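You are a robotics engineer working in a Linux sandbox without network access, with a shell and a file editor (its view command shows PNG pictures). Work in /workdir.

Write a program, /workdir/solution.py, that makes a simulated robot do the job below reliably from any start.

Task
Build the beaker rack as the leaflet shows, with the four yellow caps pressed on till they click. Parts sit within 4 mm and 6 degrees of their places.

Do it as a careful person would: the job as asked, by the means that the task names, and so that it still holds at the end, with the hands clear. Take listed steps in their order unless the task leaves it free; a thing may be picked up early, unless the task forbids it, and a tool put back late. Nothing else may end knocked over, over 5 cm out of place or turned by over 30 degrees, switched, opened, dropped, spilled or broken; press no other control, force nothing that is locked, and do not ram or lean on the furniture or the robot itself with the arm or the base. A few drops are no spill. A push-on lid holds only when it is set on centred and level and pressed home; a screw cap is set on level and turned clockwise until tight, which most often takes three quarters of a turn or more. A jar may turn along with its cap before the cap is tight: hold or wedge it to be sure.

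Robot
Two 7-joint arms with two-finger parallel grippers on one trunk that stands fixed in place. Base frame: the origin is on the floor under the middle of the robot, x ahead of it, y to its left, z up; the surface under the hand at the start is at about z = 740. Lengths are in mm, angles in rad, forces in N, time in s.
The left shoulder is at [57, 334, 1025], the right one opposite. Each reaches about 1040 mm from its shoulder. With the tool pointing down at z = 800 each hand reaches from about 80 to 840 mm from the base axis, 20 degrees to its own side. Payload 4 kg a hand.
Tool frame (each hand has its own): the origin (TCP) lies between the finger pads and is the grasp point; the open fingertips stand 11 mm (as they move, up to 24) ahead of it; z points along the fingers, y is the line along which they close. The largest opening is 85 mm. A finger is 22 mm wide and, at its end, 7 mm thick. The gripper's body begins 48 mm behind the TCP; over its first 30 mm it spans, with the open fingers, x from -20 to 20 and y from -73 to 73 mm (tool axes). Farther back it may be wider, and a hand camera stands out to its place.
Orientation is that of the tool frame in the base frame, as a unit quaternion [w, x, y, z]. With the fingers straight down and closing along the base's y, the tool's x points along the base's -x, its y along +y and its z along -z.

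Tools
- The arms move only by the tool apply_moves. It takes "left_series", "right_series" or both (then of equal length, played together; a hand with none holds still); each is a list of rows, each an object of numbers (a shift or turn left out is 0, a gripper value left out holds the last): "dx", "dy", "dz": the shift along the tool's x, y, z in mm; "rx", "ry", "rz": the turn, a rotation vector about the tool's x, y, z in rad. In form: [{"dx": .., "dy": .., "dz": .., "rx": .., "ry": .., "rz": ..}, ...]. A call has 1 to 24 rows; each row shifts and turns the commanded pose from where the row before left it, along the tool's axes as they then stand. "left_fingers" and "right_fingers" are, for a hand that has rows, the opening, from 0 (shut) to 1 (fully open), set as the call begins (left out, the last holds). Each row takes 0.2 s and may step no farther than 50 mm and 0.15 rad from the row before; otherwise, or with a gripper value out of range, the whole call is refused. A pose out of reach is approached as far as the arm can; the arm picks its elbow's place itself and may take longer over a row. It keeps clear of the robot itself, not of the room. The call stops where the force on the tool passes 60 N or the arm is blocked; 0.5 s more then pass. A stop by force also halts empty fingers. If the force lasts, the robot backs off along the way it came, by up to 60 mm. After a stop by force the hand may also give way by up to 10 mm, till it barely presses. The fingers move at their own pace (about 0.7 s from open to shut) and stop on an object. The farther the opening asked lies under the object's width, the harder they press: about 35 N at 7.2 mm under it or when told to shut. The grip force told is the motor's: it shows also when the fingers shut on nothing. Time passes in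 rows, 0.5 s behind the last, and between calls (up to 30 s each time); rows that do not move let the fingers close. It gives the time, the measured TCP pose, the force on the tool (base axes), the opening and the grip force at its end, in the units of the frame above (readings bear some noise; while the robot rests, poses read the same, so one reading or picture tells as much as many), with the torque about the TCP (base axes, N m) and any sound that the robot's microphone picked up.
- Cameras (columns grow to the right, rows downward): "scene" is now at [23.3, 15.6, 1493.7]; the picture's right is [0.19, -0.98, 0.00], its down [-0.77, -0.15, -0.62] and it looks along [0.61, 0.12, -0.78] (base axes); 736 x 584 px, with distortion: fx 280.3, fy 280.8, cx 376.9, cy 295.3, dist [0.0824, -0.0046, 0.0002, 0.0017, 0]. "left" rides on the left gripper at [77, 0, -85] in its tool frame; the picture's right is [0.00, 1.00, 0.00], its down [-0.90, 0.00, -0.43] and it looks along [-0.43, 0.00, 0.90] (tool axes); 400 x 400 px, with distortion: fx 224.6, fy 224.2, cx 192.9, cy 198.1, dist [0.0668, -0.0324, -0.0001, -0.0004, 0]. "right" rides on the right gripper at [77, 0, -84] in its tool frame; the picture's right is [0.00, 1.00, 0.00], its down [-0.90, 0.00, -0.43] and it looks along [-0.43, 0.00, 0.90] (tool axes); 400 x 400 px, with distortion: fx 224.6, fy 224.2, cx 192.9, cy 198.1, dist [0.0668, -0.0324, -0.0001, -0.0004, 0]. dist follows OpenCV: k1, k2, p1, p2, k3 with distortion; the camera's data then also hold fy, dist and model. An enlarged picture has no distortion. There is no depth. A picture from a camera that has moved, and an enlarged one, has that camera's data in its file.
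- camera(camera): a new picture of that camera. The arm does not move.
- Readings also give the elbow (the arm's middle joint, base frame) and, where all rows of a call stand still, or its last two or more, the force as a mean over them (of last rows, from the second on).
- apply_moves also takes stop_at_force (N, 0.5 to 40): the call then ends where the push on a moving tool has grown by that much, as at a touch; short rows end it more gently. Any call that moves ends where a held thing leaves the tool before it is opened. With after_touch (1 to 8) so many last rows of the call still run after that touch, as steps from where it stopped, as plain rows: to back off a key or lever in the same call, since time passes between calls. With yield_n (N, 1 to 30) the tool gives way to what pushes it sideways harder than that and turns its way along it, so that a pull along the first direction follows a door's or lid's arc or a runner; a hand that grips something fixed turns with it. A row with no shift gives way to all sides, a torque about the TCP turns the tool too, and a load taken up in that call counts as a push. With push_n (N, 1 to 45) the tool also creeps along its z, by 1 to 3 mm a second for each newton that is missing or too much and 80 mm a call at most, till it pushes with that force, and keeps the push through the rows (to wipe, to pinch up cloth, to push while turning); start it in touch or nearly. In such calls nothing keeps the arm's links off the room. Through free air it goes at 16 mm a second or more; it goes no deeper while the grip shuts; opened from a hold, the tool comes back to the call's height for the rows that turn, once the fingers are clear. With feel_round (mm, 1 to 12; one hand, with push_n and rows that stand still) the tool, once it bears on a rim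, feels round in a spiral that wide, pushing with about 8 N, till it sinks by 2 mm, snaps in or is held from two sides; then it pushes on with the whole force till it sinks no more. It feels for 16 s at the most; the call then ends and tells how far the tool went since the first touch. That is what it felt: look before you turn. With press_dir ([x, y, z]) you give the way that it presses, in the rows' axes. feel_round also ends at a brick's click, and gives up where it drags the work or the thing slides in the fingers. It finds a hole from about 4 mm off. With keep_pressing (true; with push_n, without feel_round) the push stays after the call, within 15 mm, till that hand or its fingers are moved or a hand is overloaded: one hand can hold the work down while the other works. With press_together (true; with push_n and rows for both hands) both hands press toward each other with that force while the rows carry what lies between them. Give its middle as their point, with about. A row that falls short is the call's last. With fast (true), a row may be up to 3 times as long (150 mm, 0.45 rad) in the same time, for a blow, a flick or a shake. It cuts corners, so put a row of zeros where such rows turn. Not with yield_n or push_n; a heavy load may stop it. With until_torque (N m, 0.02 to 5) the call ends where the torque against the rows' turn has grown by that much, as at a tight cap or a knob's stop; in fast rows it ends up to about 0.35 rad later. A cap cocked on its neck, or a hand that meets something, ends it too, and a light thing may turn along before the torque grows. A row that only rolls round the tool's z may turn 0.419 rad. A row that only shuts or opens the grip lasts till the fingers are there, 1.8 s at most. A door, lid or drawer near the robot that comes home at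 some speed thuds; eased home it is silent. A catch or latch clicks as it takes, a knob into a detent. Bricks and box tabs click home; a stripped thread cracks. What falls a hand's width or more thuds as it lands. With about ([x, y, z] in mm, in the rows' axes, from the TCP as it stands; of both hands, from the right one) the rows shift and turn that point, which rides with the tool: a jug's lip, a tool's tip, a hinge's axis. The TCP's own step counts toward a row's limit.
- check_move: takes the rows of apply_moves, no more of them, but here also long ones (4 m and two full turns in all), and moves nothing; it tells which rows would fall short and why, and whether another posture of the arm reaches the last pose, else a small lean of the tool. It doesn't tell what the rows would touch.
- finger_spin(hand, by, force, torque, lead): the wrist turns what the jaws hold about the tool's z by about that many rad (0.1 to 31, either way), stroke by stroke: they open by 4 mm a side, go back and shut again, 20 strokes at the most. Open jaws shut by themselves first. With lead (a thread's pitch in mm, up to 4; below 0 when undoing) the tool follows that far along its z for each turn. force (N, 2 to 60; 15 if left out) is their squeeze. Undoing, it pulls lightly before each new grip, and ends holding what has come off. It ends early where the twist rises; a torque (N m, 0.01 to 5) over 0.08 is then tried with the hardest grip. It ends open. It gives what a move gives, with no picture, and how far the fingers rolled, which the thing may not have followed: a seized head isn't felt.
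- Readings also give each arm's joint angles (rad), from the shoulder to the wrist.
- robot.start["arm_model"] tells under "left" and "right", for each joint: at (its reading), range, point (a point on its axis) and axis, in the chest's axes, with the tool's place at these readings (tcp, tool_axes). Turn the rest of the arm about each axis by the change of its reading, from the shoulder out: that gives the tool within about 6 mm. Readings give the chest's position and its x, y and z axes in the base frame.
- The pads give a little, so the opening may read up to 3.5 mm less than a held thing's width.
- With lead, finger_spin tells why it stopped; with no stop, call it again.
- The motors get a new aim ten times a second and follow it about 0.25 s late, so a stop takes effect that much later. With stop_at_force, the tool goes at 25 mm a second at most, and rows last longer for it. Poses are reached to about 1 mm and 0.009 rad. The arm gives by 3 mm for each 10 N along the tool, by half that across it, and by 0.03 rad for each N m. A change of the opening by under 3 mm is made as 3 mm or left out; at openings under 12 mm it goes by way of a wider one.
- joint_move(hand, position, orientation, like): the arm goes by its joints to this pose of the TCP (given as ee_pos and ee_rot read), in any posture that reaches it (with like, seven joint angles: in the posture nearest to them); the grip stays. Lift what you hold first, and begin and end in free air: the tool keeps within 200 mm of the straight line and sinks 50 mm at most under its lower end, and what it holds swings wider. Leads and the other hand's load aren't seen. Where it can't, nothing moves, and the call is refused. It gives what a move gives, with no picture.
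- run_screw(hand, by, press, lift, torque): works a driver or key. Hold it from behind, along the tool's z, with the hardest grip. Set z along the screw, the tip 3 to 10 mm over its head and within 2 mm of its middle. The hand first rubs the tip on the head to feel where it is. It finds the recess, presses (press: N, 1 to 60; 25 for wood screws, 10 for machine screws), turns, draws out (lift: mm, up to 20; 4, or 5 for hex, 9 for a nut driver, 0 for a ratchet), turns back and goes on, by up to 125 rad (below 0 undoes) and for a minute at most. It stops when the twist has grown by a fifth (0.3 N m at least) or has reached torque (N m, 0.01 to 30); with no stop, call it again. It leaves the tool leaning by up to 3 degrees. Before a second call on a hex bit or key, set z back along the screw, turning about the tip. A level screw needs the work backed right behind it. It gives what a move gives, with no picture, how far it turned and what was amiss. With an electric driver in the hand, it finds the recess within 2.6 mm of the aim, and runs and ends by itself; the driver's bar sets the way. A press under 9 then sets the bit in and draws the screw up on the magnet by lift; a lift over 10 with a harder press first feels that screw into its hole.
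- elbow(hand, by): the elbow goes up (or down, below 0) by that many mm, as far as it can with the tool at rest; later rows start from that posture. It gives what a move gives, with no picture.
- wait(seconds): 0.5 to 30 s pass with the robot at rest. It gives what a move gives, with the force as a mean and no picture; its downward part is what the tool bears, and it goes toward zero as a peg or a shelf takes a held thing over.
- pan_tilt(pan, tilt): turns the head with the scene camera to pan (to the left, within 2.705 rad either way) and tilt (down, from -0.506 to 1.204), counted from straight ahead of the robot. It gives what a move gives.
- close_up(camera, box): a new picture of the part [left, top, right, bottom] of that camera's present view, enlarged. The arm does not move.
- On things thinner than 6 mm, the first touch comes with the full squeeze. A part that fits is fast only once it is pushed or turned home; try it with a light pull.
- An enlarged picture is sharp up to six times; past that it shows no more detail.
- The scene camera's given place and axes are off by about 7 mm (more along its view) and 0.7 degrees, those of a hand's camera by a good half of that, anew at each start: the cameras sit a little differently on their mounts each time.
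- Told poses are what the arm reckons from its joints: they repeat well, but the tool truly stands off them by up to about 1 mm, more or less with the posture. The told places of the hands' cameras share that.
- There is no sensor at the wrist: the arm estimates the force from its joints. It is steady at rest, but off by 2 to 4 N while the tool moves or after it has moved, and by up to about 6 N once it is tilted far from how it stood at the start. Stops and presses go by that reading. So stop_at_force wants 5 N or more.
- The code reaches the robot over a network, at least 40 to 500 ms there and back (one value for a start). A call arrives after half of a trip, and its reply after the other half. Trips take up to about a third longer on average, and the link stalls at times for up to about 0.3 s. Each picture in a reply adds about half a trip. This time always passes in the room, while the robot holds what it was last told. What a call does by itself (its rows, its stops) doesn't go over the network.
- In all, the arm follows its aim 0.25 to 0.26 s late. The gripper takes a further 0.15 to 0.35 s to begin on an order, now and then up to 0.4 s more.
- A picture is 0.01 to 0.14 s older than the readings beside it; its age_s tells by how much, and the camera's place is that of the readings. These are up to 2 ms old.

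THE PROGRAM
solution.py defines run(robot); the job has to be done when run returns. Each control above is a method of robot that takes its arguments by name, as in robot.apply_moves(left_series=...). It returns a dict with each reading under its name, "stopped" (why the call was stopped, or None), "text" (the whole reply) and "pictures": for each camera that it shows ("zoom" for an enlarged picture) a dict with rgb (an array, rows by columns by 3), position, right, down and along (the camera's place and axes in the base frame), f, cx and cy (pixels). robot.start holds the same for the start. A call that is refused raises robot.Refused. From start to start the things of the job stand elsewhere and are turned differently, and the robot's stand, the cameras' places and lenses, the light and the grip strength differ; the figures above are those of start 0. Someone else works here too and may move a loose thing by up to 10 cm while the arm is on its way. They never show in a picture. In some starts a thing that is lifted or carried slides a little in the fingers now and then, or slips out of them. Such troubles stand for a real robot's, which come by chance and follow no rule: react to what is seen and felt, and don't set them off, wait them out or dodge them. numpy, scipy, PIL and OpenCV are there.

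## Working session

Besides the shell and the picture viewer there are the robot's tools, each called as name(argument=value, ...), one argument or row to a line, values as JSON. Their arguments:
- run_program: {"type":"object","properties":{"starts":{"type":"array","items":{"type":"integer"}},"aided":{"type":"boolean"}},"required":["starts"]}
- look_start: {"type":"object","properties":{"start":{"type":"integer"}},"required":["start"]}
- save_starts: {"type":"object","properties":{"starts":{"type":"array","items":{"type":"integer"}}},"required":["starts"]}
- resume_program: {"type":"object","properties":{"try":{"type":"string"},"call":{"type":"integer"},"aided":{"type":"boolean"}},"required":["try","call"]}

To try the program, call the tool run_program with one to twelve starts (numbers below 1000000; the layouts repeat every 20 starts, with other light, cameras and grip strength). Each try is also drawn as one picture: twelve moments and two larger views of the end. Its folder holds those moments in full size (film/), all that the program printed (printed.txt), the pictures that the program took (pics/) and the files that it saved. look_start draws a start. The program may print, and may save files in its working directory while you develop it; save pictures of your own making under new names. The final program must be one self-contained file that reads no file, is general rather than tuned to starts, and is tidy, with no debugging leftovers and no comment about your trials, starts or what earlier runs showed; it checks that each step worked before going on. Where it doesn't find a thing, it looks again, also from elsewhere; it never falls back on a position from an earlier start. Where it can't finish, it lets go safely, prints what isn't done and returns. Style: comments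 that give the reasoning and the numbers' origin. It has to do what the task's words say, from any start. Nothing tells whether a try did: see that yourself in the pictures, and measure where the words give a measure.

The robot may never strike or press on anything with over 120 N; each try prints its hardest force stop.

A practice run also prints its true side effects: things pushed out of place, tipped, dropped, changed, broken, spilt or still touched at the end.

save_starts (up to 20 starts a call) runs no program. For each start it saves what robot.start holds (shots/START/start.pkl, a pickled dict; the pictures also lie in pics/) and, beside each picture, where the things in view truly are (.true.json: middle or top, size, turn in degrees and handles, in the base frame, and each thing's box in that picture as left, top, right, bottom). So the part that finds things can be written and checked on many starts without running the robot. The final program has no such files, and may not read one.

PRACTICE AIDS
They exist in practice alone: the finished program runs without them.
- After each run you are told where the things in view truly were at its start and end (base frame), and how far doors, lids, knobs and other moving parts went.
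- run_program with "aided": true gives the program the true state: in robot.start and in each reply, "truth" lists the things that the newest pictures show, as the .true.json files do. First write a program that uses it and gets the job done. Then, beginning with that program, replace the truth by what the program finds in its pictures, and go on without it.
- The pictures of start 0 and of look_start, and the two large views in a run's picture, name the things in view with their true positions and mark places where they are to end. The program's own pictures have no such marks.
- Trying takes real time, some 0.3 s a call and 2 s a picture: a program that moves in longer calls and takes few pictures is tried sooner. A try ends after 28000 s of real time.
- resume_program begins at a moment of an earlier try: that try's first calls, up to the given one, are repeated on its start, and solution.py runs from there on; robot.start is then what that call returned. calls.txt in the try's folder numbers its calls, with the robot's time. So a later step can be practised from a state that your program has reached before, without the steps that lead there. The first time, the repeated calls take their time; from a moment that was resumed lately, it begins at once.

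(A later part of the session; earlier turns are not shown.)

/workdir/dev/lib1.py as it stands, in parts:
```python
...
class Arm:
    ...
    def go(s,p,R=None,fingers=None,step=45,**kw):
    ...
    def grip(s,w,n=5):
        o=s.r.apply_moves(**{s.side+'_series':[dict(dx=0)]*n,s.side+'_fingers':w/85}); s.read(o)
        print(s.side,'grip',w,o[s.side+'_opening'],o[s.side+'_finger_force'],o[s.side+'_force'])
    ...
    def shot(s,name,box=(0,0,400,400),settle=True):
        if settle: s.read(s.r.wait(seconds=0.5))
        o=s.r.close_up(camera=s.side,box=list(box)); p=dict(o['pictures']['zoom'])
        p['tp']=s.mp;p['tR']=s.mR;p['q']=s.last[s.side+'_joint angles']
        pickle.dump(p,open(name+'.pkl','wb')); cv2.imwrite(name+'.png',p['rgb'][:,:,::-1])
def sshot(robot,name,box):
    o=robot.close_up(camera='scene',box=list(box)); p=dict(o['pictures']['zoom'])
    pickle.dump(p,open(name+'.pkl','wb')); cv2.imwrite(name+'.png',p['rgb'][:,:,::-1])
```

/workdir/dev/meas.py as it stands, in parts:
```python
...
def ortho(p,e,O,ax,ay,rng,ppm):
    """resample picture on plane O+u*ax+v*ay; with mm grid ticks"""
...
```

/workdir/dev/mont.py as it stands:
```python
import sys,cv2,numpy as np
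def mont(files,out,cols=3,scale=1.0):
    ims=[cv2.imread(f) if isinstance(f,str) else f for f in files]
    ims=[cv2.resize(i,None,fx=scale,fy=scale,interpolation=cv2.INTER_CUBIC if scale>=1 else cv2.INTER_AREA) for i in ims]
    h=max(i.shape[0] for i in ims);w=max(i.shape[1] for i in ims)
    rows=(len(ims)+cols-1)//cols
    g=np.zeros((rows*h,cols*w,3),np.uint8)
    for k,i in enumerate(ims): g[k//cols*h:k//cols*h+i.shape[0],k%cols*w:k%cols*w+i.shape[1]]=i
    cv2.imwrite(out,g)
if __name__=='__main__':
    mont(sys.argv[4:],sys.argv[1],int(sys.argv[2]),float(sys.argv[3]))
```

run_program(
  starts=[0],
)

```text
start 0: the program ran to its end; ended at 101 s after 56 calls; force stops 0; side effects: br cap3 is still touched; picture: runs/007_start0/film.png
truly, at the start (base frame, mm): rack base middle [463.0, 50.0, 760.0], turned -89.0 degrees; lower divider middle [433.0, -153.0, 772.0], turned 3.0 degrees; upper divider middle [438.0, -255.0, 772.0], turned 3.0 degrees; lower divider middle [435.0, -187.0, 772.0], turned 3.0 degrees; upper divider middle [440.0, -289.0, 772.0], turned 3.0 degrees; lower divider middle [437.0, -221.0, 772.0], turned 3.0 degrees; upper divider middle [441.0, -323.0, 772.0], turned 3.0 degrees; top frame middle [465.0, 348.0, 754.0], turned -93.0 degrees; corner post middle [503.0, 413.0, 792.0], turned -93.0 degrees; corner post middle [501.0, 369.0, 792.0], turned -93.0 degrees; corner post middle [499.0, 325.0, 792.0], turned -93.0 degrees; corner post middle [497.0, 281.0, 792.0], turned -93.0 degrees; post cap middle [433.0, 416.0, 752.0], turned 87.0 degrees; post cap middle [431.0, 372.0, 752.0], turned 87.0 degrees; post cap middle [429.0, 328.0, 752.0], turned 87.0 degrees; post cap middle [427.0, 284.0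, 752.0], turned 87.0 degrees
truly, at the end (base frame, mm): rack base middle [463.0, 50.0, 760.0], turned -89.0 degrees; lower divider middle [433.0, -153.0, 772.0], turned 3.0 degrees; upper divider middle [439.0, -255.0, 772.0], turned 3.0 degrees; lower divider middle [435.0, -187.0, 772.0], turned 3.0 degrees; upper divider middle [440.0, -289.0, 772.0], turned 3.0 degrees; lower divider middle [437.0, -221.0, 772.0], turned 3.0 degrees; upper divider middle [441.0, -323.0, 772.0], turned 3.0 degrees; top frame middle [465.0, 348.0, 754.0], turned -93.0 degrees; corner post middle [502.0, 413.0, 792.0], turned -92.0 degrees; corner post middle [501.0, 369.0, 792.0], turned -93.0 degrees; corner post middle [499.0, 325.0, 792.0], turned -93.0 degrees; corner post middle [497.0, 281.0, 792.0], turned -93.0 degrees; post cap middle [433.0, 416.0, 752.0], turned 87.0 degrees; post cap middle [431.0, 372.0, 752.0], turned 87.0 degrees; post cap middle [429.0, 328.0, 752.0], turned 87.0 degrees; post cap middle [376.0, 88.0, 1061.0], turned 160.0 degrees
 grip 22 21.8 0.0 [-1.2, 0.4, -1.8]
right go [ 409.54 -256.44  880.  ] err [ 1.86 -0.06  0.1 ] [-0.3  12.14 -0.03] F [0.2, -0.7, -1.9] open 21.8 0.0 None []
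right go [ 450 -400 1000] err [ 3.7  1.3 -1.6] [-0.35 14.13 -0.02] F [-0.3, 0.5, -0.6] open 21.8 0.1 None []
left go [503. 413. 870.] err [ 0.1  0.4 -0.5] [-1.27  4.91  1.05] F [1.3, 1.2, -0.8] open 36.6 0.1 None []
left go [503. 413. 800.] err [-0.6  0.6 -0.7] [-1.57  5.23  2.4 ] F [0.1, 1.3, 0.3] open 36.6 0.0 None []
left grip 0 18.1 35.3 [0.8, 1.3, 0.3]
left go [503. 413. 830.] err [-0.5  0.6 -0.4] [0.09 4.12 4.12] F [1.6, 1.3, 0.1] open 18.1 35.0 None []
left go [503. 413. 920.] err [-0.6  0.6 -0.8] [0.09 4.12 4.12] F [0.9, 2.1, -1.2] open 18.1 34.4 None []
left go [ 380   50 1100] err [ 1.3 -1.3 -1.2] [8.07 5.94 1.85] F [0.9, 0.9, -0.5] open 18.1 35.0 None []
left go [ 380   50 1100] err [ 1.7 -0.6 -1.2] [ 1.99 -0.84 -0.15] F [0.7, -1.3, 0.5] open 18.1 34.5 None []
left go [503. 413. 920.] err [-0.7  0.3 -0.7] [0.09 4.12 4.12] F [0.9, 1.0, -0.5] open 18.1 35.0 None []
left go [503. 413. 830.] err [-1.   0.7 -0.3] [2.87 4.67 6.86] F [0.5, 0.2, -0.7] open 18.1 35.4 None []
left go [503. 413. 800.] err [-0.5  1.2 -0.5] [0.04 1.98 7.5 ] F [1.0, 0.4, 1.3] open 18.1 34.7 None []
left grip 36 36.3 0.1 [-0.1, 1.2, -0.6]
left go [503. 413. 880.] err [-0.8  0.7 -0.5] [1.38 0.57 7.8 ] F [1.0, 0.6, -1.2] open 36.3 0.0 None []
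left go [427. 284. 881.] err [-1.1  0.9 -0.6] [ 4.41 -2.24  0.46] F [1.2, 0.7, -0.8] open 36.3 0.0 None []
left go [427. 284. 791.] err [-1.   0.6 -0.3] [0.29 2.09 0.05] F [0.4, 0.0, -1.0] open 36.3 0.1 None []
left go [427. 284. 771.] err [-0.9  0.6 -1.1] [1.66 0.65 0.19] F [1.4, -0.1, -0.7] open 36.3 0.0 None []
left grip 0 21.8 34.7 [1.3, 0.2, -0.5]
left go [427. 284. 921.] err [-0.5 -0.1 -0.8] [1.74 3.74 2.72] F [0.1, 0.8, -0.9] open 21.8 34.8 None []
left go [ 380   50 1100] err [  8.7  36.1 -28.3] [-123.24 -123.31 -224.51] F [0.6, -1.4, 0.1] open 21.8 34.7 None [('left hand out of reach, approached as far as the arm can', 'row 12 (row 12: joint 6 at its end (1 is at the shoulder); short by 4.0 mm and 0.035 rad)')]
left go [ 380   50 1150] err [  8.8  36.2 -77.2] [-147.06 -322.31 -201.97] F [0.2, -1.3, -0.3] open 21.8 34.9 None [('left hand out of reach, approached as far as the arm can', 'row 1 (row 1: joint 6 at its end (1 is at the shoulder); short by 27.0 mm and 0.14 rad)')]
right go [ 450 -300 1000] err [ 3.6 -0.7 -1.6] [-2. 10. -2.] F [-0.8, -1.3, -0.9] open 21.8 0.3 None []
```

```bash
cd /workdir; cd runs/007*; python3 ../../dev/mont.py ../../dev/m.png 2 1 blue.png blue1.png post.png post2.png;  python3 ../../dev/mont.py ../../dev/m2.png 3 1 post_pre.png post_grip.png post_held.png cap_pre.png cap_grip.png cap_held.png
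```

```text
(no output)
```

View /workdir/dev/m.png

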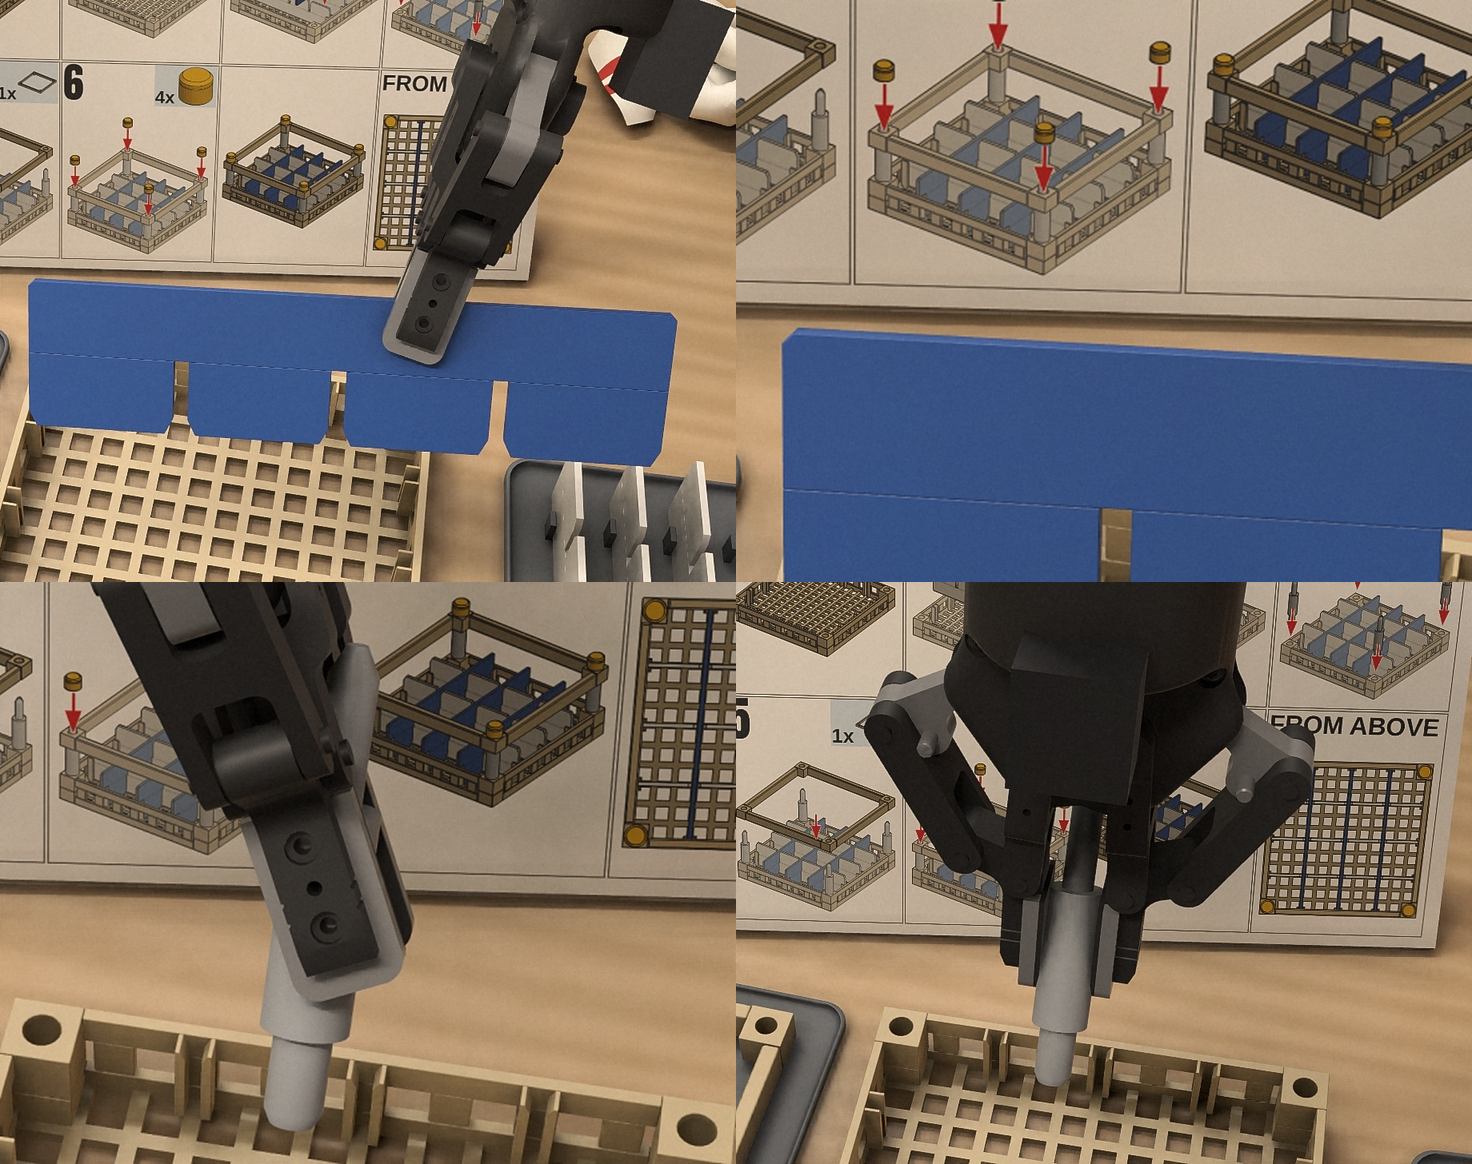

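View /workdir/dev/m2.png

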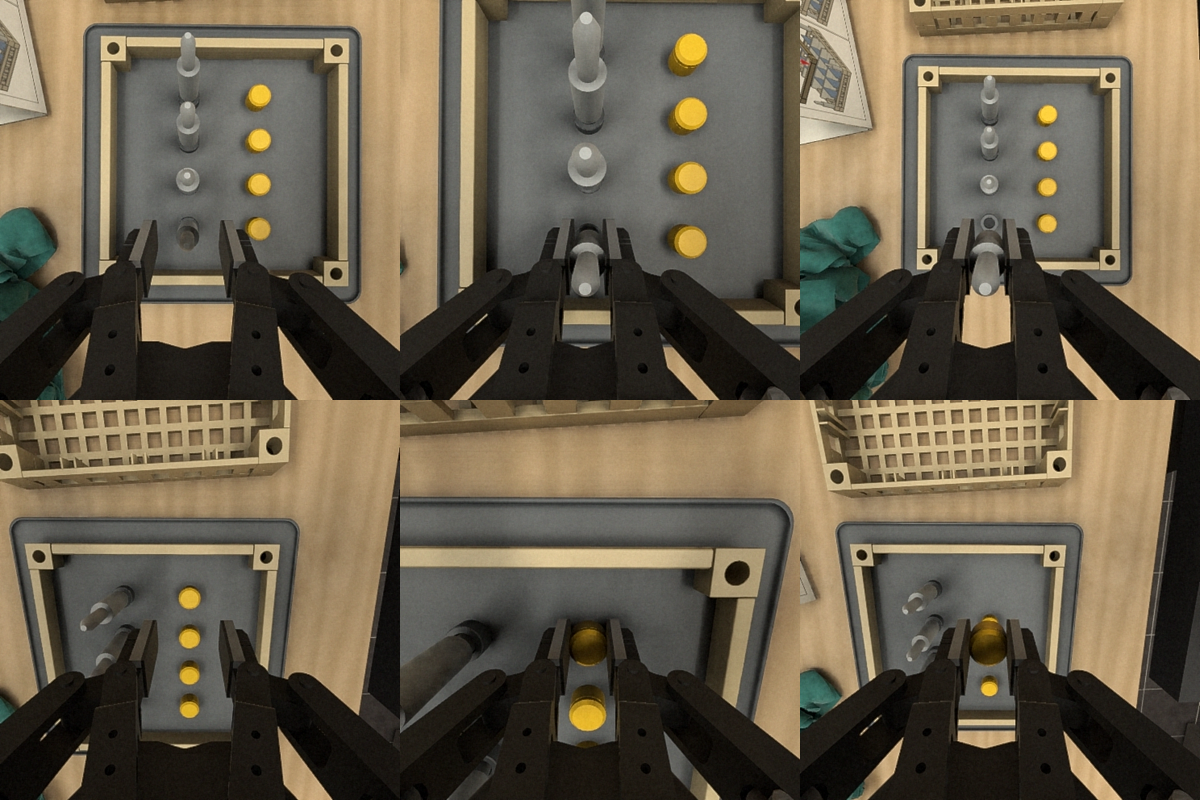

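```bash
cd /workdir; cat > dev/meas2.py <<'EOF'
import sys; sys.path.insert(0,'dev')
from meas import *
from mont import mont
L=lambda n:pickle.load(open('runs/007_start0/'+n+'.pkl','rb'))
z6=np.zeros(6)
tilt=Rot.from_euler('y',0.6).as_matrix()
DOWN=np.diag([-1.,1,-1])
def down(yaw=0,pitch=0): return Rot.from_euler('z',yaw).as_matrix()@DOWN@Rot.from_euler('y',pitch).as_matrix()
h=L('blue_h'); W=h['tR']@down(-np.pi/2,0.2).T
a=ortho(L('blue'),z6,h['tp'],-W[:,1],W[:,2],(-150,100,-70,30),6)
h=L('post_h'); W=h['tR']@down(np.pi/2,0.445).T
b=ortho(L('post'),z6,h['tp'],-W[:,1],W[:,2],(-35,35,-65,50),6)
h=L('post_h2'); W=h['tR']@down(np.pi,0.445).T
c=ortho(L('post2'),z6,h['tp'],-W[:,1],W[:,2],(-75,75,-65,50),6)
d=np.hstack([b,c]); o=np.zeros((a.shape[0]+d.shape[0],1500,3),np.uint8); o[:a.shape[0],:a.shape[1]]=a; o[a.shape[0]:,:d.shape[1]]=d
cv2.imwrite('dev/m.png',o)
EOF
python3 dev/meas2.py; grep -n "reach" runs/007*/printed.txt | cut -c1-300
```

```text
31:left go [ 380   50 1100] err [  8.7  36.1 -28.3] [-123.24 -123.31 -224.51] F [0.6, -1.4, 0.1] open 21.8 34.7 None [('left hand out of reach, approached as far as the arm can', 'row 12 (row 12: joint 6 at its end (1 is at the shoulder); short by 4.0 mm and 0.035 rad)')]
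32:left go [ 380   50 1150] err [  8.8  36.2 -77.2] [-147.06 -322.31 -201.97] F [0.2, -1.3, -0.3] open 21.8 34.9 None [('left hand out of reach, approached as far as the arm can', 'row 1 (row 1: joint 6 at its end (1 is at the shoulder); short by 27.0 mm and 0.14 rad)')]
```

View /workdir/dev/m.png

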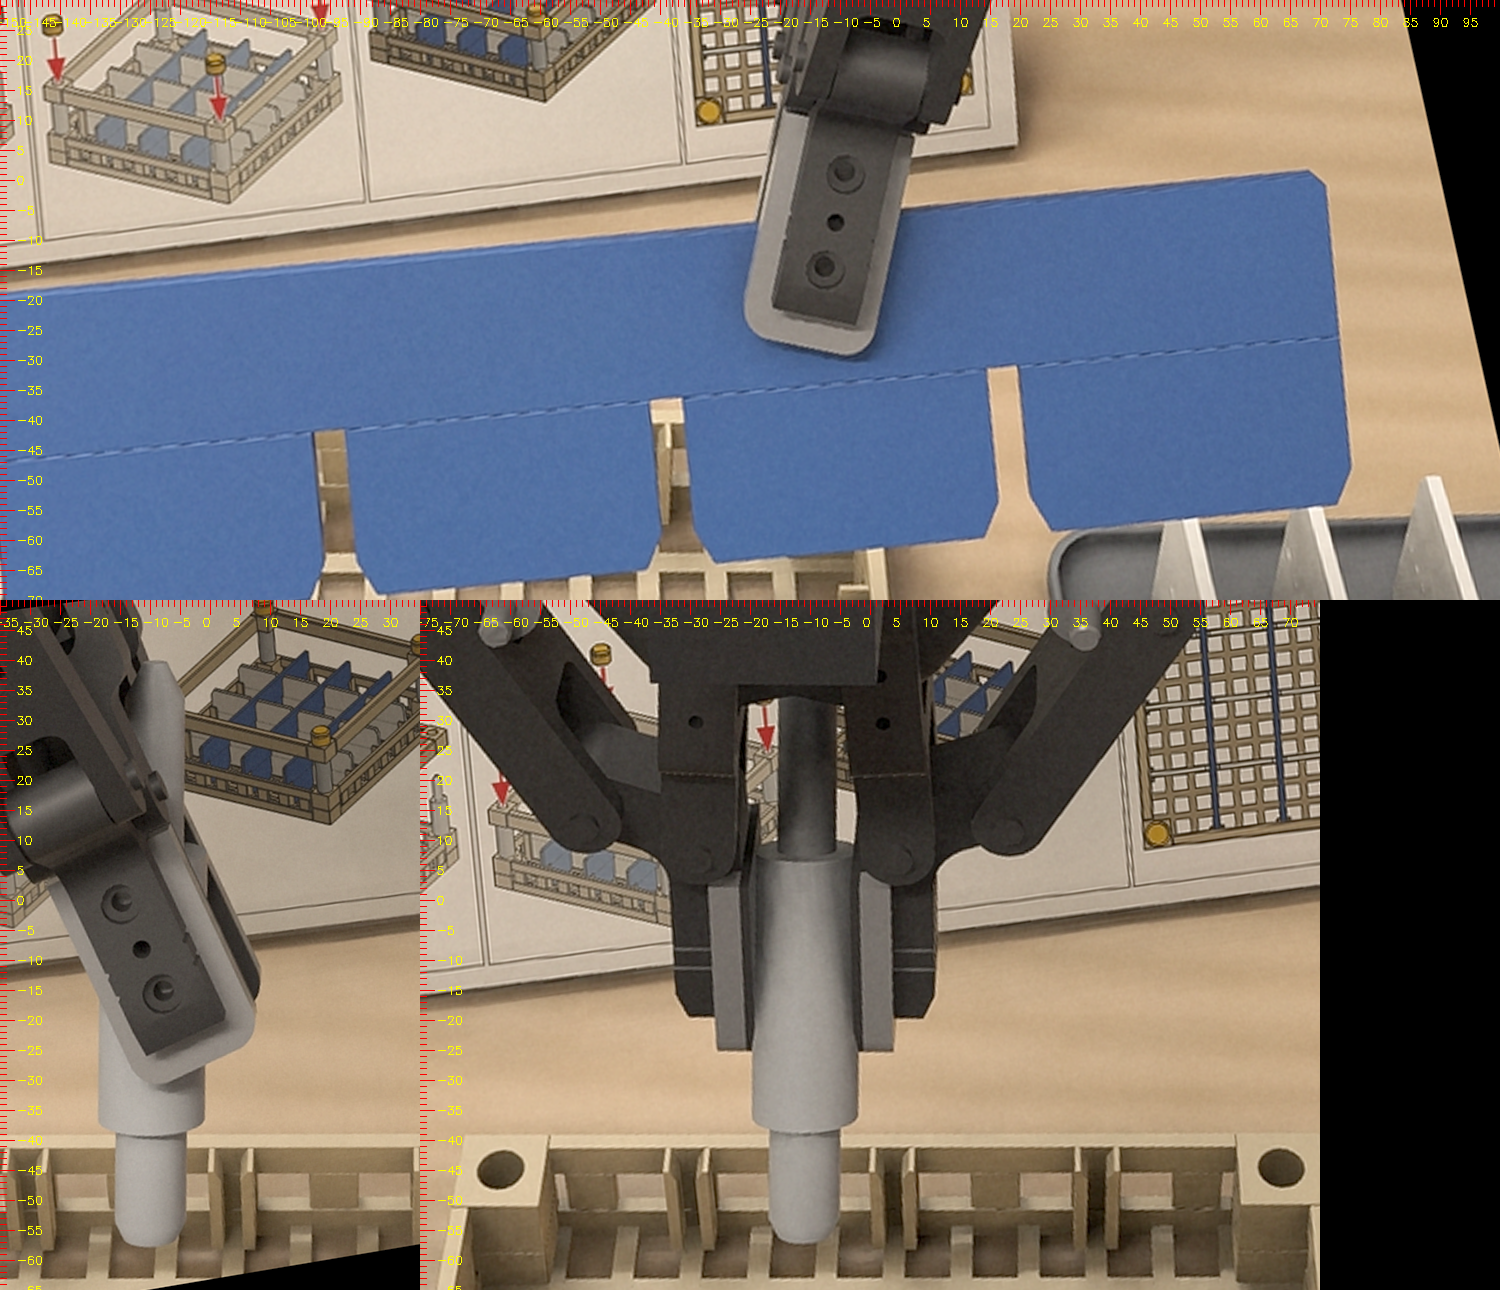

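```bash
cd /workdir; sed -n 3,13p runs/007*/printed.txt | cut -c1-220; cat dev/lib1.py > solution.py; cat >> solution.py <<'EOF'
def sbox(robot,X,half):
    p=robot.start['pictures']['scene']; q=np.array([p['right'],p['down'],p['along']])@(np.array(X)-p['position'])
    x,y=q[:2]/q[2]; k=1+p['dist'][0]*(x*x+y*y); u,v=p['cx']+p['f']*x*k,p['cy']+p['f']*y*k; h=p['f']*half/q[2]
    return [int(u-h),int(v-h*.8),int(u+h),int(v+h*.8)]
def run(robot):
    L=Arm(robot,'left');R=Arm(robot,'right')
    L.go([450,450,1050],down(np.pi/2))
    a=np.radians(2.9); ex=np.array([np.cos(a),np.sin(a),0]); ez=np.array([0,0,1.])
    R.go([450,-200,950],down(-1.57,0.2))
    for name,c,off,h in (('a',[438,-255,0],-28.5,800),('b',[438,-255,0],28.5,790),('c',[433,-153,0],0,790)):
        g=np.array(c)+off*ex+h*ez
        R.go(g+60*ez,down(a-np.pi,0.2),fingers=22/85)
        R.go(g,step=20); R.grip(0); R.shot(name+'0')
        R.go(g+120*ez); R.shot(name+'1')
        R.go([400,-30,1000],down(-np.pi/2,0.2)); R.shot(name+'2'); sshot(robot,name+'s2',sbox(robot,[400,0,990],170))
        robot.wait(seconds=15); R.shot(name+'3'); sshot(robot,name+'s3',sbox(robot,[400,0,990],170))
        R.go(g+120*ez,down(a-np.pi,0.2));R.go(g+60*ez); o=R.go(g+ez*0,step=5,stop_at_force=8); R.grip(22); R.go(g+80*ez)
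EOF
```

```text
right go [ 409.54 -256.44  860.  ] err [0.26 0.44 0.2 ] [-0.75 -2.34 -2.47] F [0.7, 0.5, 0.0] open 22.6 0.1 None []
right go [ 409.54 -256.44  800.  ] err [-0.04  0.44 -0.2 ] [-3.19 -0.41  1.31] F [0.3, 0.7, -1.0] open 22.6 0.1 None []
right grip 0 4.1 30.6 [0.2, 0.3, -0.9]
right go [ 409.54 -256.44  920.  ] err [0.36 0.14 0.1 ] [-3.19 -0.41  1.31] F [2.0, 1.6, -2.6] open 4.1 30.9 None []
right go [ 380  -30 1100] err [-0.5 -0.3  0.6] [-1.52 -1.71  4.36] F [-0.3, 0.2, -2.8] open 4.1 31.1 None []
right go [ 409.54 -256.44  920.  ] err [0.36 0.14 0.2 ] [-0.75 -2.34 -2.47] F [0.4, 0.6, -0.3] open 4.1 31.1 None []
right go [ 409.54 -256.44  860.  ] err [ 0.16 -0.06  0.2 ] [-0.75 -2.34 -2.47] F [1.5, 0.6, -1.3] open 4.1 31.3 None []
right go [ 409.54 -256.44  800.  ] err [-1.04  0.24  5.1 ] [ -0.7  -12.49  -0.46] F [-1.6, 0.1, -0.4] open 4.1 31.6 stopped in row 12 (right hand): the force on the tool changed by as much as was asked; the commanded pos
right grip 22 21.8 0.0 [-1.2, 0.4, -1.8]
right go [ 409.54 -256.44  880.  ] err [ 1.86 -0.06  0.1 ] [-0.3  12.14 -0.03] F [0.2, -0.7, -1.9] open 21.8 0.0 None []
right go [ 450 -400 1000] err [ 3.7  1.3 -1.6] [-0.35 14.13 -0.02] F [-0.3, 0.5, -0.6] open 21.8 0.1 None []
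```

run_program(
  starts=[0],
)

```text
start 0: the program ran to its end; ended at 148 s after 65 calls; force stops 0; side effects: none; picture: runs/008_start0/film.png
truly, at the start (base frame, mm): rack base middle [463.0, 50.0, 760.0], turned -89.0 degrees; lower divider middle [433.0, -153.0, 772.0], turned 3.0 degrees; upper divider middle [438.0, -255.0, 772.0], turned 3.0 degrees; lower divider middle [435.0, -187.0, 772.0], turned 3.0 degrees; upper divider middle [440.0, -289.0, 772.0], turned 3.0 degrees; lower divider middle [437.0, -221.0, 772.0], turned 3.0 degrees; upper divider middle [441.0, -323.0, 772.0], turned 3.0 degrees; top frame middle [465.0, 348.0, 754.0], turned -93.0 degrees; corner post middle [503.0, 413.0, 792.0], turned -93.0 degrees; corner post middle [501.0, 369.0, 792.0], turned -93.0 degrees; corner post middle [499.0, 325.0, 792.0], turned -93.0 degrees; corner post middle [497.0, 281.0, 792.0], turned -93.0 degrees; post cap middle [433.0, 416.0, 752.0], turned 87.0 degrees; post cap middle [431.0, 372.0, 752.0], turned 87.0 degrees; post cap middle [429.0, 328.0, 752.0], turned 87.0 degrees; post cap middle [427.0, 284.0, 752.0], turned 87.0 degrees
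truly, at the end (base frame, mm): rack base middle [463.0, 50.0, 760.0], turned -89.0 degrees; lower divider middle [433.0, -153.0, 772.0], turned 3.0 degrees; upper divider middle [440.0, -255.0, 772.0], turned 3.0 degrees; lower divider middle [435.0, -187.0, 772.0], turned 3.0 degrees; upper divider middle [440.0, -289.0, 772.0], turned 3.0 degrees; lower divider middle [437.0, -221.0, 772.0], turned 3.0 degrees; upper divider middle [441.0, -323.0, 772.0], turned 3.0 degrees; top frame middle [465.0, 348.0, 754.0], turned -93.0 degrees; corner post middle [503.0, 413.0, 792.0], turned -93.0 degrees; corner post middle [501.0, 369.0, 792.0], turned -93.0 degrees; corner post middle [499.0, 325.0, 792.0], turned -93.0 degrees; corner post middle [497.0, 281.0, 792.0], turned -93.0 degrees; post cap middle [433.0, 416.0, 752.0], turned 87.0 degrees; post cap middle [431.0, 372.0, 752.0], turned 87.0 degrees; post cap middle [429.0, 328.0, 752.0], turned 87.0 degrees; post cap middle [427.0, 284.0, 752.0], turned 87.0 degrees
 -256.44  920.  ] err [ 0.26 -0.26 -0.1 ] [ 3.02 -2.25 -0.08] F [0.6, 1.6, -1.3] open 4.1 30.6 None []
right go [ 409.54 -256.44  860.  ] err [-0.14  0.04  0.  ] [ 1.09 -4.49 -0.24] F [1.1, 0.2, 0.2] open 4.1 30.7 None []
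right go [ 409.54 -256.44  800.  ] err [0.06 0.34 0.1 ] [ 1.04 -2.3  -0.28] F [0.0, 1.1, -0.9] open 4.1 31.3 None []
right grip 22 21.8 0.1 [0.0, 1.2, -0.4]
right go [ 409.54 -256.44  880.  ] err [-0.84  0.14 -0.2 ] [ 1.04 -2.3  -0.28] F [-0.4, -0.2, -0.9] open 21.8 0.1 None []
right go [ 466.46 -253.56  850.  ] err [ 0.64  1.06 -0.5 ] [ 0.94  1.68 -0.27] F [-0.3, -0.1, -0.8] open 21.8 0.0 None []
right go [ 466.46 -253.56  790.  ] err [ 0.04 -0.04 -0.6 ] [ 0.99 -0.31 -0.28] F [-0.1, -0.1, -0.5] open 21.8 0.1 None []
right grip 0 4.1 30.7 [0.3, -0.5, -0.9]
right go [ 466.46 -253.56  910.  ] err [-0.66 -0.14  0.  ] [ 1.04 -2.3  -0.28] F [1.3, 0.2, -2.3] open 4.1 30.8 None []
right go [ 400  -30 1000] err [-0.1  0.2 -0.2] [ 1.17 -2.96  1.12] F [-0.3, -0.4, -2.1] open 4.1 31.2 None []
right go [ 466.46 -253.56  910.  ] err [-0.56  0.16 -0.7 ] [-0.75 -2.34 -2.47] F [-0.6, 1.4, -1.7] open 4.1 30.9 None []
right go [ 466.46 -253.56  850.  ] err [-0.06  0.36 -0.7 ] [-2.74 -2.39 -2.67] F [0.2, 1.0, 0.0] open 4.1 31.0 None []
right go [ 466.46 -253.56  790.  ] err [1.44 0.36 1.6 ] [-3.14  5.56 -0.66] F [2.5, -0.2, 3.9] open 4.1 31.1 None []
right grip 22 21.8 0.0 [0.7, 1.0, -0.2]
right go [ 466.46 -253.56  870.  ] err [-0.46  0.56  0.5 ] [-0.7  -4.33 -2.47] F [1.6, 0.0, -1.5] open 21.8 0.0 None []
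right go [ 433. -153.  850.] err [-0.7  0.1 -0.4] [-2.69 -4.58 -2.63] F [-0.7, 1.0, -0.5] open 21.8 0.1 None []
right go [ 433. -153.  790.] err [-0.4  0.2 -0.3] [-0.75 -2.34 -2.47] F [-0.5, 0.6, -0.4] open 21.8 0.2 None []
right grip 0 4.1 31.7 [-0.7, 0.4, -0.4]
right go [ 433. -153.  910.] err [-1.3  0.4 -0.2] [-0.8  -0.35 -2.46] F [0.0, -0.1, -2.0] open 4.1 31.8 None []
right go [ 400  -30 1000] err [-0.7  0.2  0.1] [ 2.57 -4.64  3.8 ] F [-0.1, -1.1, -1.5] open 4.1 31.2 None []
right go [ 433. -153.  910.] err [-0.6 -0.5 -0.5] [0.74 1.68 1.72] F [-0.1, -0.5, -1.4] open 4.1 31.5 None []
right go [ 433. -153.  850.] err [-1.4  0.3 -0.5] [ 0.59 -0.32  3.7 ] F [1.1, 0.6, -0.2] open 4.1 31.4 None []
right go [ 433. -153.  790.] err [-1.3 -0.3 -0.4] [ 0.59 -0.32  3.7 ] F [0.9, 0.6, 0.6] open 4.1 31.2 None []
right grip 22 21.8 0.1 [0.7, 0.4, 0.7]
right go [ 433. -153.  870.] err [-1.6  0.  -0.2] [ 2.58 -0.27  3.9 ] F [-0.3, 1.1, -0.9] open 21.8 0.1 None []
```

```bash
cd /workdir; cd runs/008*; python3 ../../dev/mont.py ../../dev/m.png 4 0.7 a0.png a1.png a2.png a3.png b0.png b1.png b2.png b3.png c0.png c1.png c2.png c3.png;  python3 ../../dev/mont.py ../../dev/m2.png 3 0.6 as2.png bs2.png cs2.png as3.png bs3.png cs3.png
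```

```text
(no output)
```

View /workdir/dev/m2.png

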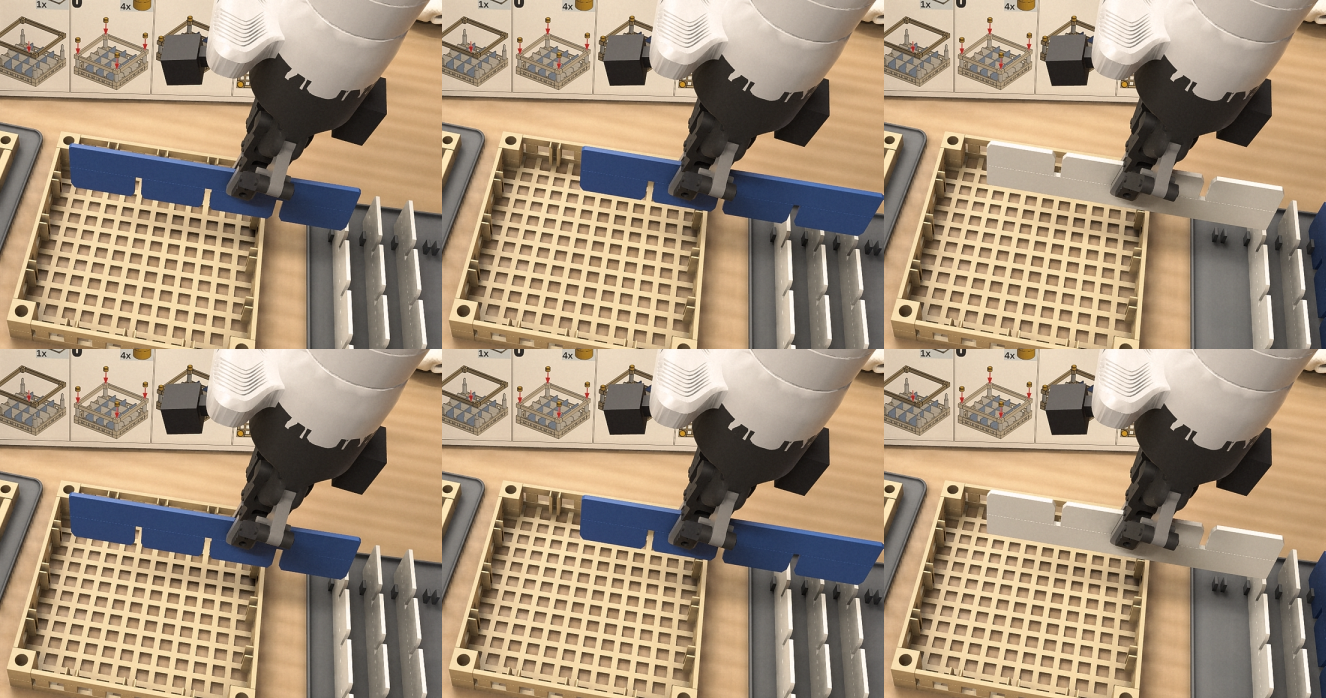

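```bash
cd /workdir; cat > dev/arm.py <<'EOF'
import numpy as np, pickle, cv2
from scipy.spatial.transform import Rotation as Rot
np.set_printoptions(suppress=True,precision=1,linewidth=200)
UP=np.array([0,0,1.])
def rz(a): return Rot.from_euler('z',a).as_matrix()
def rotvec(R): return Rot.from_matrix(R).as_rotvec()
def turn(v): return Rot.from_rotvec(v).as_matrix()
def tool(yaw,pitch=0.): return rz(yaw)@np.diag([1.,-1,-1])@turn([0,pitch,0])   # yaw = azimuth of the camera side
def wrap(a,mid=0.,period=2*np.pi): return (a-mid+period/2)%period+mid-period/2
class Arm:
    def __init__(s,robot,side):
        s.robot=robot; s.side=side; s.read(robot.start); s.aim,s.aimR=s.pos,s.rot
        s.sh=np.array([57,334 if side=='left' else -334,1025.]); s.mid=-0.35 if side=='left' else 1.0
    def read(s,o):
        s.o=o; s.pos=np.array(o[s.side+'_ee_pos'],float); q=o[s.side+'_ee_rot']; s.rot=Rot.from_quat([q[1],q[2],q[3],q[0]]).as_matrix()
        s.force=np.array(o[s.side+'_force']); s.opening=o[s.side+'_opening']
    def yaw(s,R): return wrap(np.arctan2(R[0,1],-R[1,1]),s.mid)
    def slack(s,p,R):
        d=np.linalg.norm(p-309.5*R[:,2]-s.sh); return min(d-245,732-d)
    def move(s,*pts,step=40,width=None,**kw):
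        rows=[];p0,R0=s.aim,s.aimR
        for pt in pts:
            p1,R1=pt if isinstance(pt,tuple) else (pt,R0); p1=np.array(p1,float)
            y0,y1=s.yaw(R0),s.yaw(R1); A=rz(-y0)@R0; v=rotvec(A.T@rz(-y1)@R1)
            n=max(1,int(np.ceil(max(np.linalg.norm(p1-p0)/step,(abs(y1-y0)+np.linalg.norm(v))/0.14))))
            Rc=R0
            for i in range(1,n+1):
                Rn=rz(y0+(y1-y0)*i/n)@A@turn(v*i/n)
                rows.append(dict(zip(('dx','dy','dz','rx','ry','rz'),map(float,np.r_[Rc.T@(p1-p0)/n,rotvec(Rc.T@Rn)])))); Rc=Rn
            p0,R0=p1,R1
        if width is not None: kw[s.side+'_fingers']=width/85
        short=None
        for i in range(0,len(rows),24):
            o=s.robot.apply_moves(**{s.side+'_series':rows[i:i+24]},**kw)
            short=[v for k,v in o.items() if 'out of reach' in k]
            if o['stopped'] or short: break
        s.read(o)
        extra=[(k,v) for k,v in o.items() if k not in s.robot.start and k!='truth' and 'allow' not in k and 'mean' not in k]
        if o['stopped'] or short or extra or np.linalg.norm(s.pos-p0)>2 or 'stop_at_force' in kw:
            print('   ',o['time_s'],s.side,'to',p0,'err',s.pos-p0,1000*rotvec(s.rot@R0.T),'F',s.force,'open',s.opening,o['stopped'],extra)
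        g=1. if o['stopped'] or short else (0.5 if np.linalg.norm(s.force)<4 else 0)
        s.aim=p0+g*(s.pos-p0); s.aimR=turn(g*rotvec(s.rot@R0.T))@R0
        return o
    def settle(s,p,R):
        for _ in range(3):
            if np.linalg.norm((s.pos-p)[:2])<0.5 and np.linalg.norm(rotvec(s.rot@R.T))<0.005: break
            s.move((p,R))
    def grip(s,w):
        o=s.robot.apply_moves(**{s.side+'_series':[{'dx':0.}],s.side+'_fingers':w/85}); s.read(o)
        extra=[(k,v) for k,v in o.items() if k not in s.robot.start and k!='truth' and 'allow' not in k and 'mean' not in k]
        if extra: print('   grip',w,s.opening,extra)
EOF
cat dev/arm.py > solution.py; cat >> solution.py <<'EOF'
def run(robot):
    L=Arm(robot,'left');R=Arm(robot,'right')
    def truth(name,near=None):
        t=[x for x in robot.close_up(camera='scene',box=[100,100,636,500])['truth'] if x['name']==name]
        if near is not None: t=sorted(t,key=lambda x:np.linalg.norm(np.array(x['centre'])-near))
        return t
    def pose(x): return np.array(x['centre'],float),np.radians(x['yaw'])
    def base():
        c,a=pose(truth('rack base')[0]); return c*[1,1,0],wrap(a,0,np.pi/2)
    def best(cands,cost):
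        return min(cands,key=cost)
    def pen(A,poses): return sum(max(0,30-A.slack(p,Rr)) for p,Rr in poses)
    def rel(A,name,exp,tag):
        x=truth(name,exp)[0]; print(tag,name,'off',np.array(x['centre'])-exp,'yaw',x['yaw'],'tilt',x['tilt'],'open',A.opening); return np.array(x['centre'])-exp
    L.move(([450,420,1030],tool(-np.pi/2)))
    R.move(([450,-300,1000],tool(0,0.2)))
    for name,slots in (('lower divider',(57,0,-57)),('upper divider',(57,0,-57))):
        todo=sorted([pose(x)[0] for x in truth(name)],key=lambda c:-c[1])
        for c0,slot in zip(todo,slots):
            c,a=pose(truth(name,c0)[0]); a=wrap(a,0,np.pi); B,b=base()
            low=name[0]=='l'; off=0 if low else 28.5; pa=b+np.pi/2*low
            T=B+rz(b)@([slot,0,0] if low else [0,slot,0])+774*UP
            g=c+rz(a)@[off,0,24]; t=T+rz(pa)@[off,0,24]
            p=best(np.arange(0,0.7,0.05),lambda p:abs(p-0.3)+pen(R,[(g,tool(a,p)),(t+75*UP,tool(pa,p))]))
            R.move((g+75*UP,tool(a,p)),width=22)
            c2,a2=pose(truth(name,c)[0]); a2=wrap(a2,0,np.pi)
            if np.linalg.norm(c2-c)>3: print('MOVED',c,c2)
            g=c2+rz(a2)@[off,0,24]; a=a2
            R.move((g+40*UP,tool(a,p)),g,step=20); R.grip(0)
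            R.move(g+20*UP,step=10); R.move(g+80*UP,(t+80*UP,tool(pa,p)),t+66*UP,step=30)
            B2,b2=base()
            if np.linalg.norm(B2-B)>3: print('BASE MOVED',B,B2)
            pa=b2+np.pi/2*low; T=B2+rz(b2)@([slot,0,0] if low else [0,slot,0])+774*UP; t2=T+rz(pa)@[off,0,24]
            e=rel(R,name,R.pos-rz(pa)@[off,0,24],'held')
            if np.linalg.norm(e)>30: print('LOST'); return
            if np.linalg.norm(e)>2.5: t2=t2-e
            R.move((t2+(42 if low else 62)*UP,tool(pa,p))); R.settle(t2+(42 if low else 62)*UP,tool(pa,p))
            R.move(t2-3*UP,step=5,stop_at_force=8); R.grip(18); R.move(R.pos+75*UP)
            rel(R,name,T,'PLACED')
    R.move(([450,-400,1000],tool(0,0.2)))
    corners=[(1,-1),(-1,-1),(1,1),(-1,1)]
    def plan(g,ga,t,h,pref):
        return best([(y,p) for y in np.radians(np.arange(-130,31,10)) for p in np.arange(0,0.8,0.05)],lambda c:abs(c[1]-pref)+0.05*abs(c[0]-ga)+pen(L,[(g,tool(ga,c[1])),(t+h*UP,tool(*c)),(t,tool(*c))]))
    todo=sorted([pose(x)[0] for x in truth('corner post')],key=lambda c:-c[1]); d=todo[-1]-todo[0]; ga=np.arctan2(d[1],d[0])
    for c0,k in zip(todo,corners):
        c=pose(truth('corner post',c0)[0])[0]; B,b=base(); T=B+rz(b)@[108*k[0],108*k[1],810.5]
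        y,p=plan(c,ga,T,70,0.3); o=np.array([-6*np.sin(p),0,8]); print('post plan',y,p)
        g=c+rz(ga)@o; t=T+rz(y)@o
        L.move((g+80*UP,tool(ga,p)),width=36)
        c2=pose(truth('corner post',c)[0])[0]
        if np.linalg.norm(c2-c)>3: print('MOVED',c,c2)
        g=c2+rz(ga)@o; L.move(g+75*UP); L.move(g,step=20); L.grip(0); L.move(g+20*UP,step=10)
        L.move(g+125*UP,(np.r_[t[:2],925],tool(y,p)),t+30*UP,step=30)
        B,b=base(); T=B+rz(b)@[108*k[0],108*k[1],810.5]; t=T+rz(y)@o
        e=rel(L,'corner post',L.pos-rz(y)@o,'held')
        if np.linalg.norm(e)>30: print('LOST'); return
        if np.linalg.norm(e)>2.5: t=t-e
        L.move(t+23*UP); L.settle(t+23*UP,tool(y,p)); L.move(t-3*UP,step=3,stop_at_force=8); L.grip(36); L.move(np.r_[L.pos[:2],900])
        rel(L,'corner post',T,'PLACED')
    c,a=pose(truth('top frame')[0]); a=wrap(a,0,np.pi/2); B,b=base(); p=0.2; o=np.array([-3,115,17.]); T=B+836*UP
    g=c+rz(a)@o; t=T+rz(b)@o
    L.move(np.r_[g[:2],900],(g+80*UP,tool(a,p)),width=34)
    c2,a2=pose(truth('top frame')[0]); a=wrap(a2,0,np.pi/2)
    if np.linalg.norm(c2-c)>3: print('MOVED',c,c2)
    g=c2+rz(a)@o; L.move((g+30*UP,tool(a,p))); L.move(g,step=5,stop_at_force=8); L.grip(0); print('bar',L.opening); L.move(g+20*UP,step=10)
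    L.move(t*[0,0,1]+g*[1,1,0]+55*UP,step=20); rel(L,'top frame',L.pos-rz(a)@o,'held'); L.move((t+55*UP,tool(b,p)),step=20)
    e=rel(L,'top frame',L.pos-rz(b)@o,'held'); print(truth('corner post'))
    B,b=base(); t=B+836*UP+rz(b)@o-e*[1,1,0]
    L.move((t+45*UP,tool(b,p))); L.settle(t+45*UP,tool(b,p)); L.move(t-3*UP,step=3,stop_at_force=10); L.grip(34); L.move(np.r_[L.pos[:2],920])
    rel(L,'top frame',T,'PLACED')
    todo=sorted([pose(x)[0] for x in truth('post cap')],key=lambda c:-c[1])
    for c0,k in zip(todo,corners):
        c=pose(truth('post cap',c0)[0])[0]; B,b=base(); T=B+rz(b)@[108*k[0],108*k[1],854.5]
        y,p=plan(c,ga,T,50,0.3); o=np.array([-(18*np.sin(p)-5*np.cos(p))*0.8,0,18*np.cos(p)+5*np.sin(p)+6-6.5]); print('cap plan',y,p)
        g=c+rz(ga)@o; t=T+rz(y)@o
        L.move((np.r_[g[:2],920],tool(ga,p)),g+60*UP,width=40)
        c2=pose(truth('post cap',c)[0])[0]
        if np.linalg.norm(c2-c)>3: print('MOVED',c,c2)
        g=c2+rz(ga)@o; L.move(g+40*UP); L.move(g,step=10); L.grip(0)
        L.move(np.r_[g[:2],920],(np.r_[t[:2],920],tool(y,p)),t+25*UP,step=30)
        x=pose(truth('corner post',T)[0])[0]; t[:2]+=(x-T)[:2]
        e=rel(L,'post cap',L.pos-rz(y)@o,'held')
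        if np.linalg.norm(e)>30: print('LOST'); return
        if np.linalg.norm(e)>2.5: t=t-e
        L.move(t+18*UP); L.settle(t+18*UP,tool(y,p)); L.move(t-3*UP,step=2,stop_at_force=8)
        oo=L.move(L.aim-10*UP,step=1,stop_at_force=30)
        if k==corners[0]: print(oo['text'])
        L.move(L.pos); L.grip(40); L.move(np.r_[L.pos[:2],920])
        rel(L,'post cap',T,'PLACED')
    L.move(([450,420,1030],tool(-np.pi/2)))
EOF
cp solution.py dev/aided1.py
```

```text
(no output)
```

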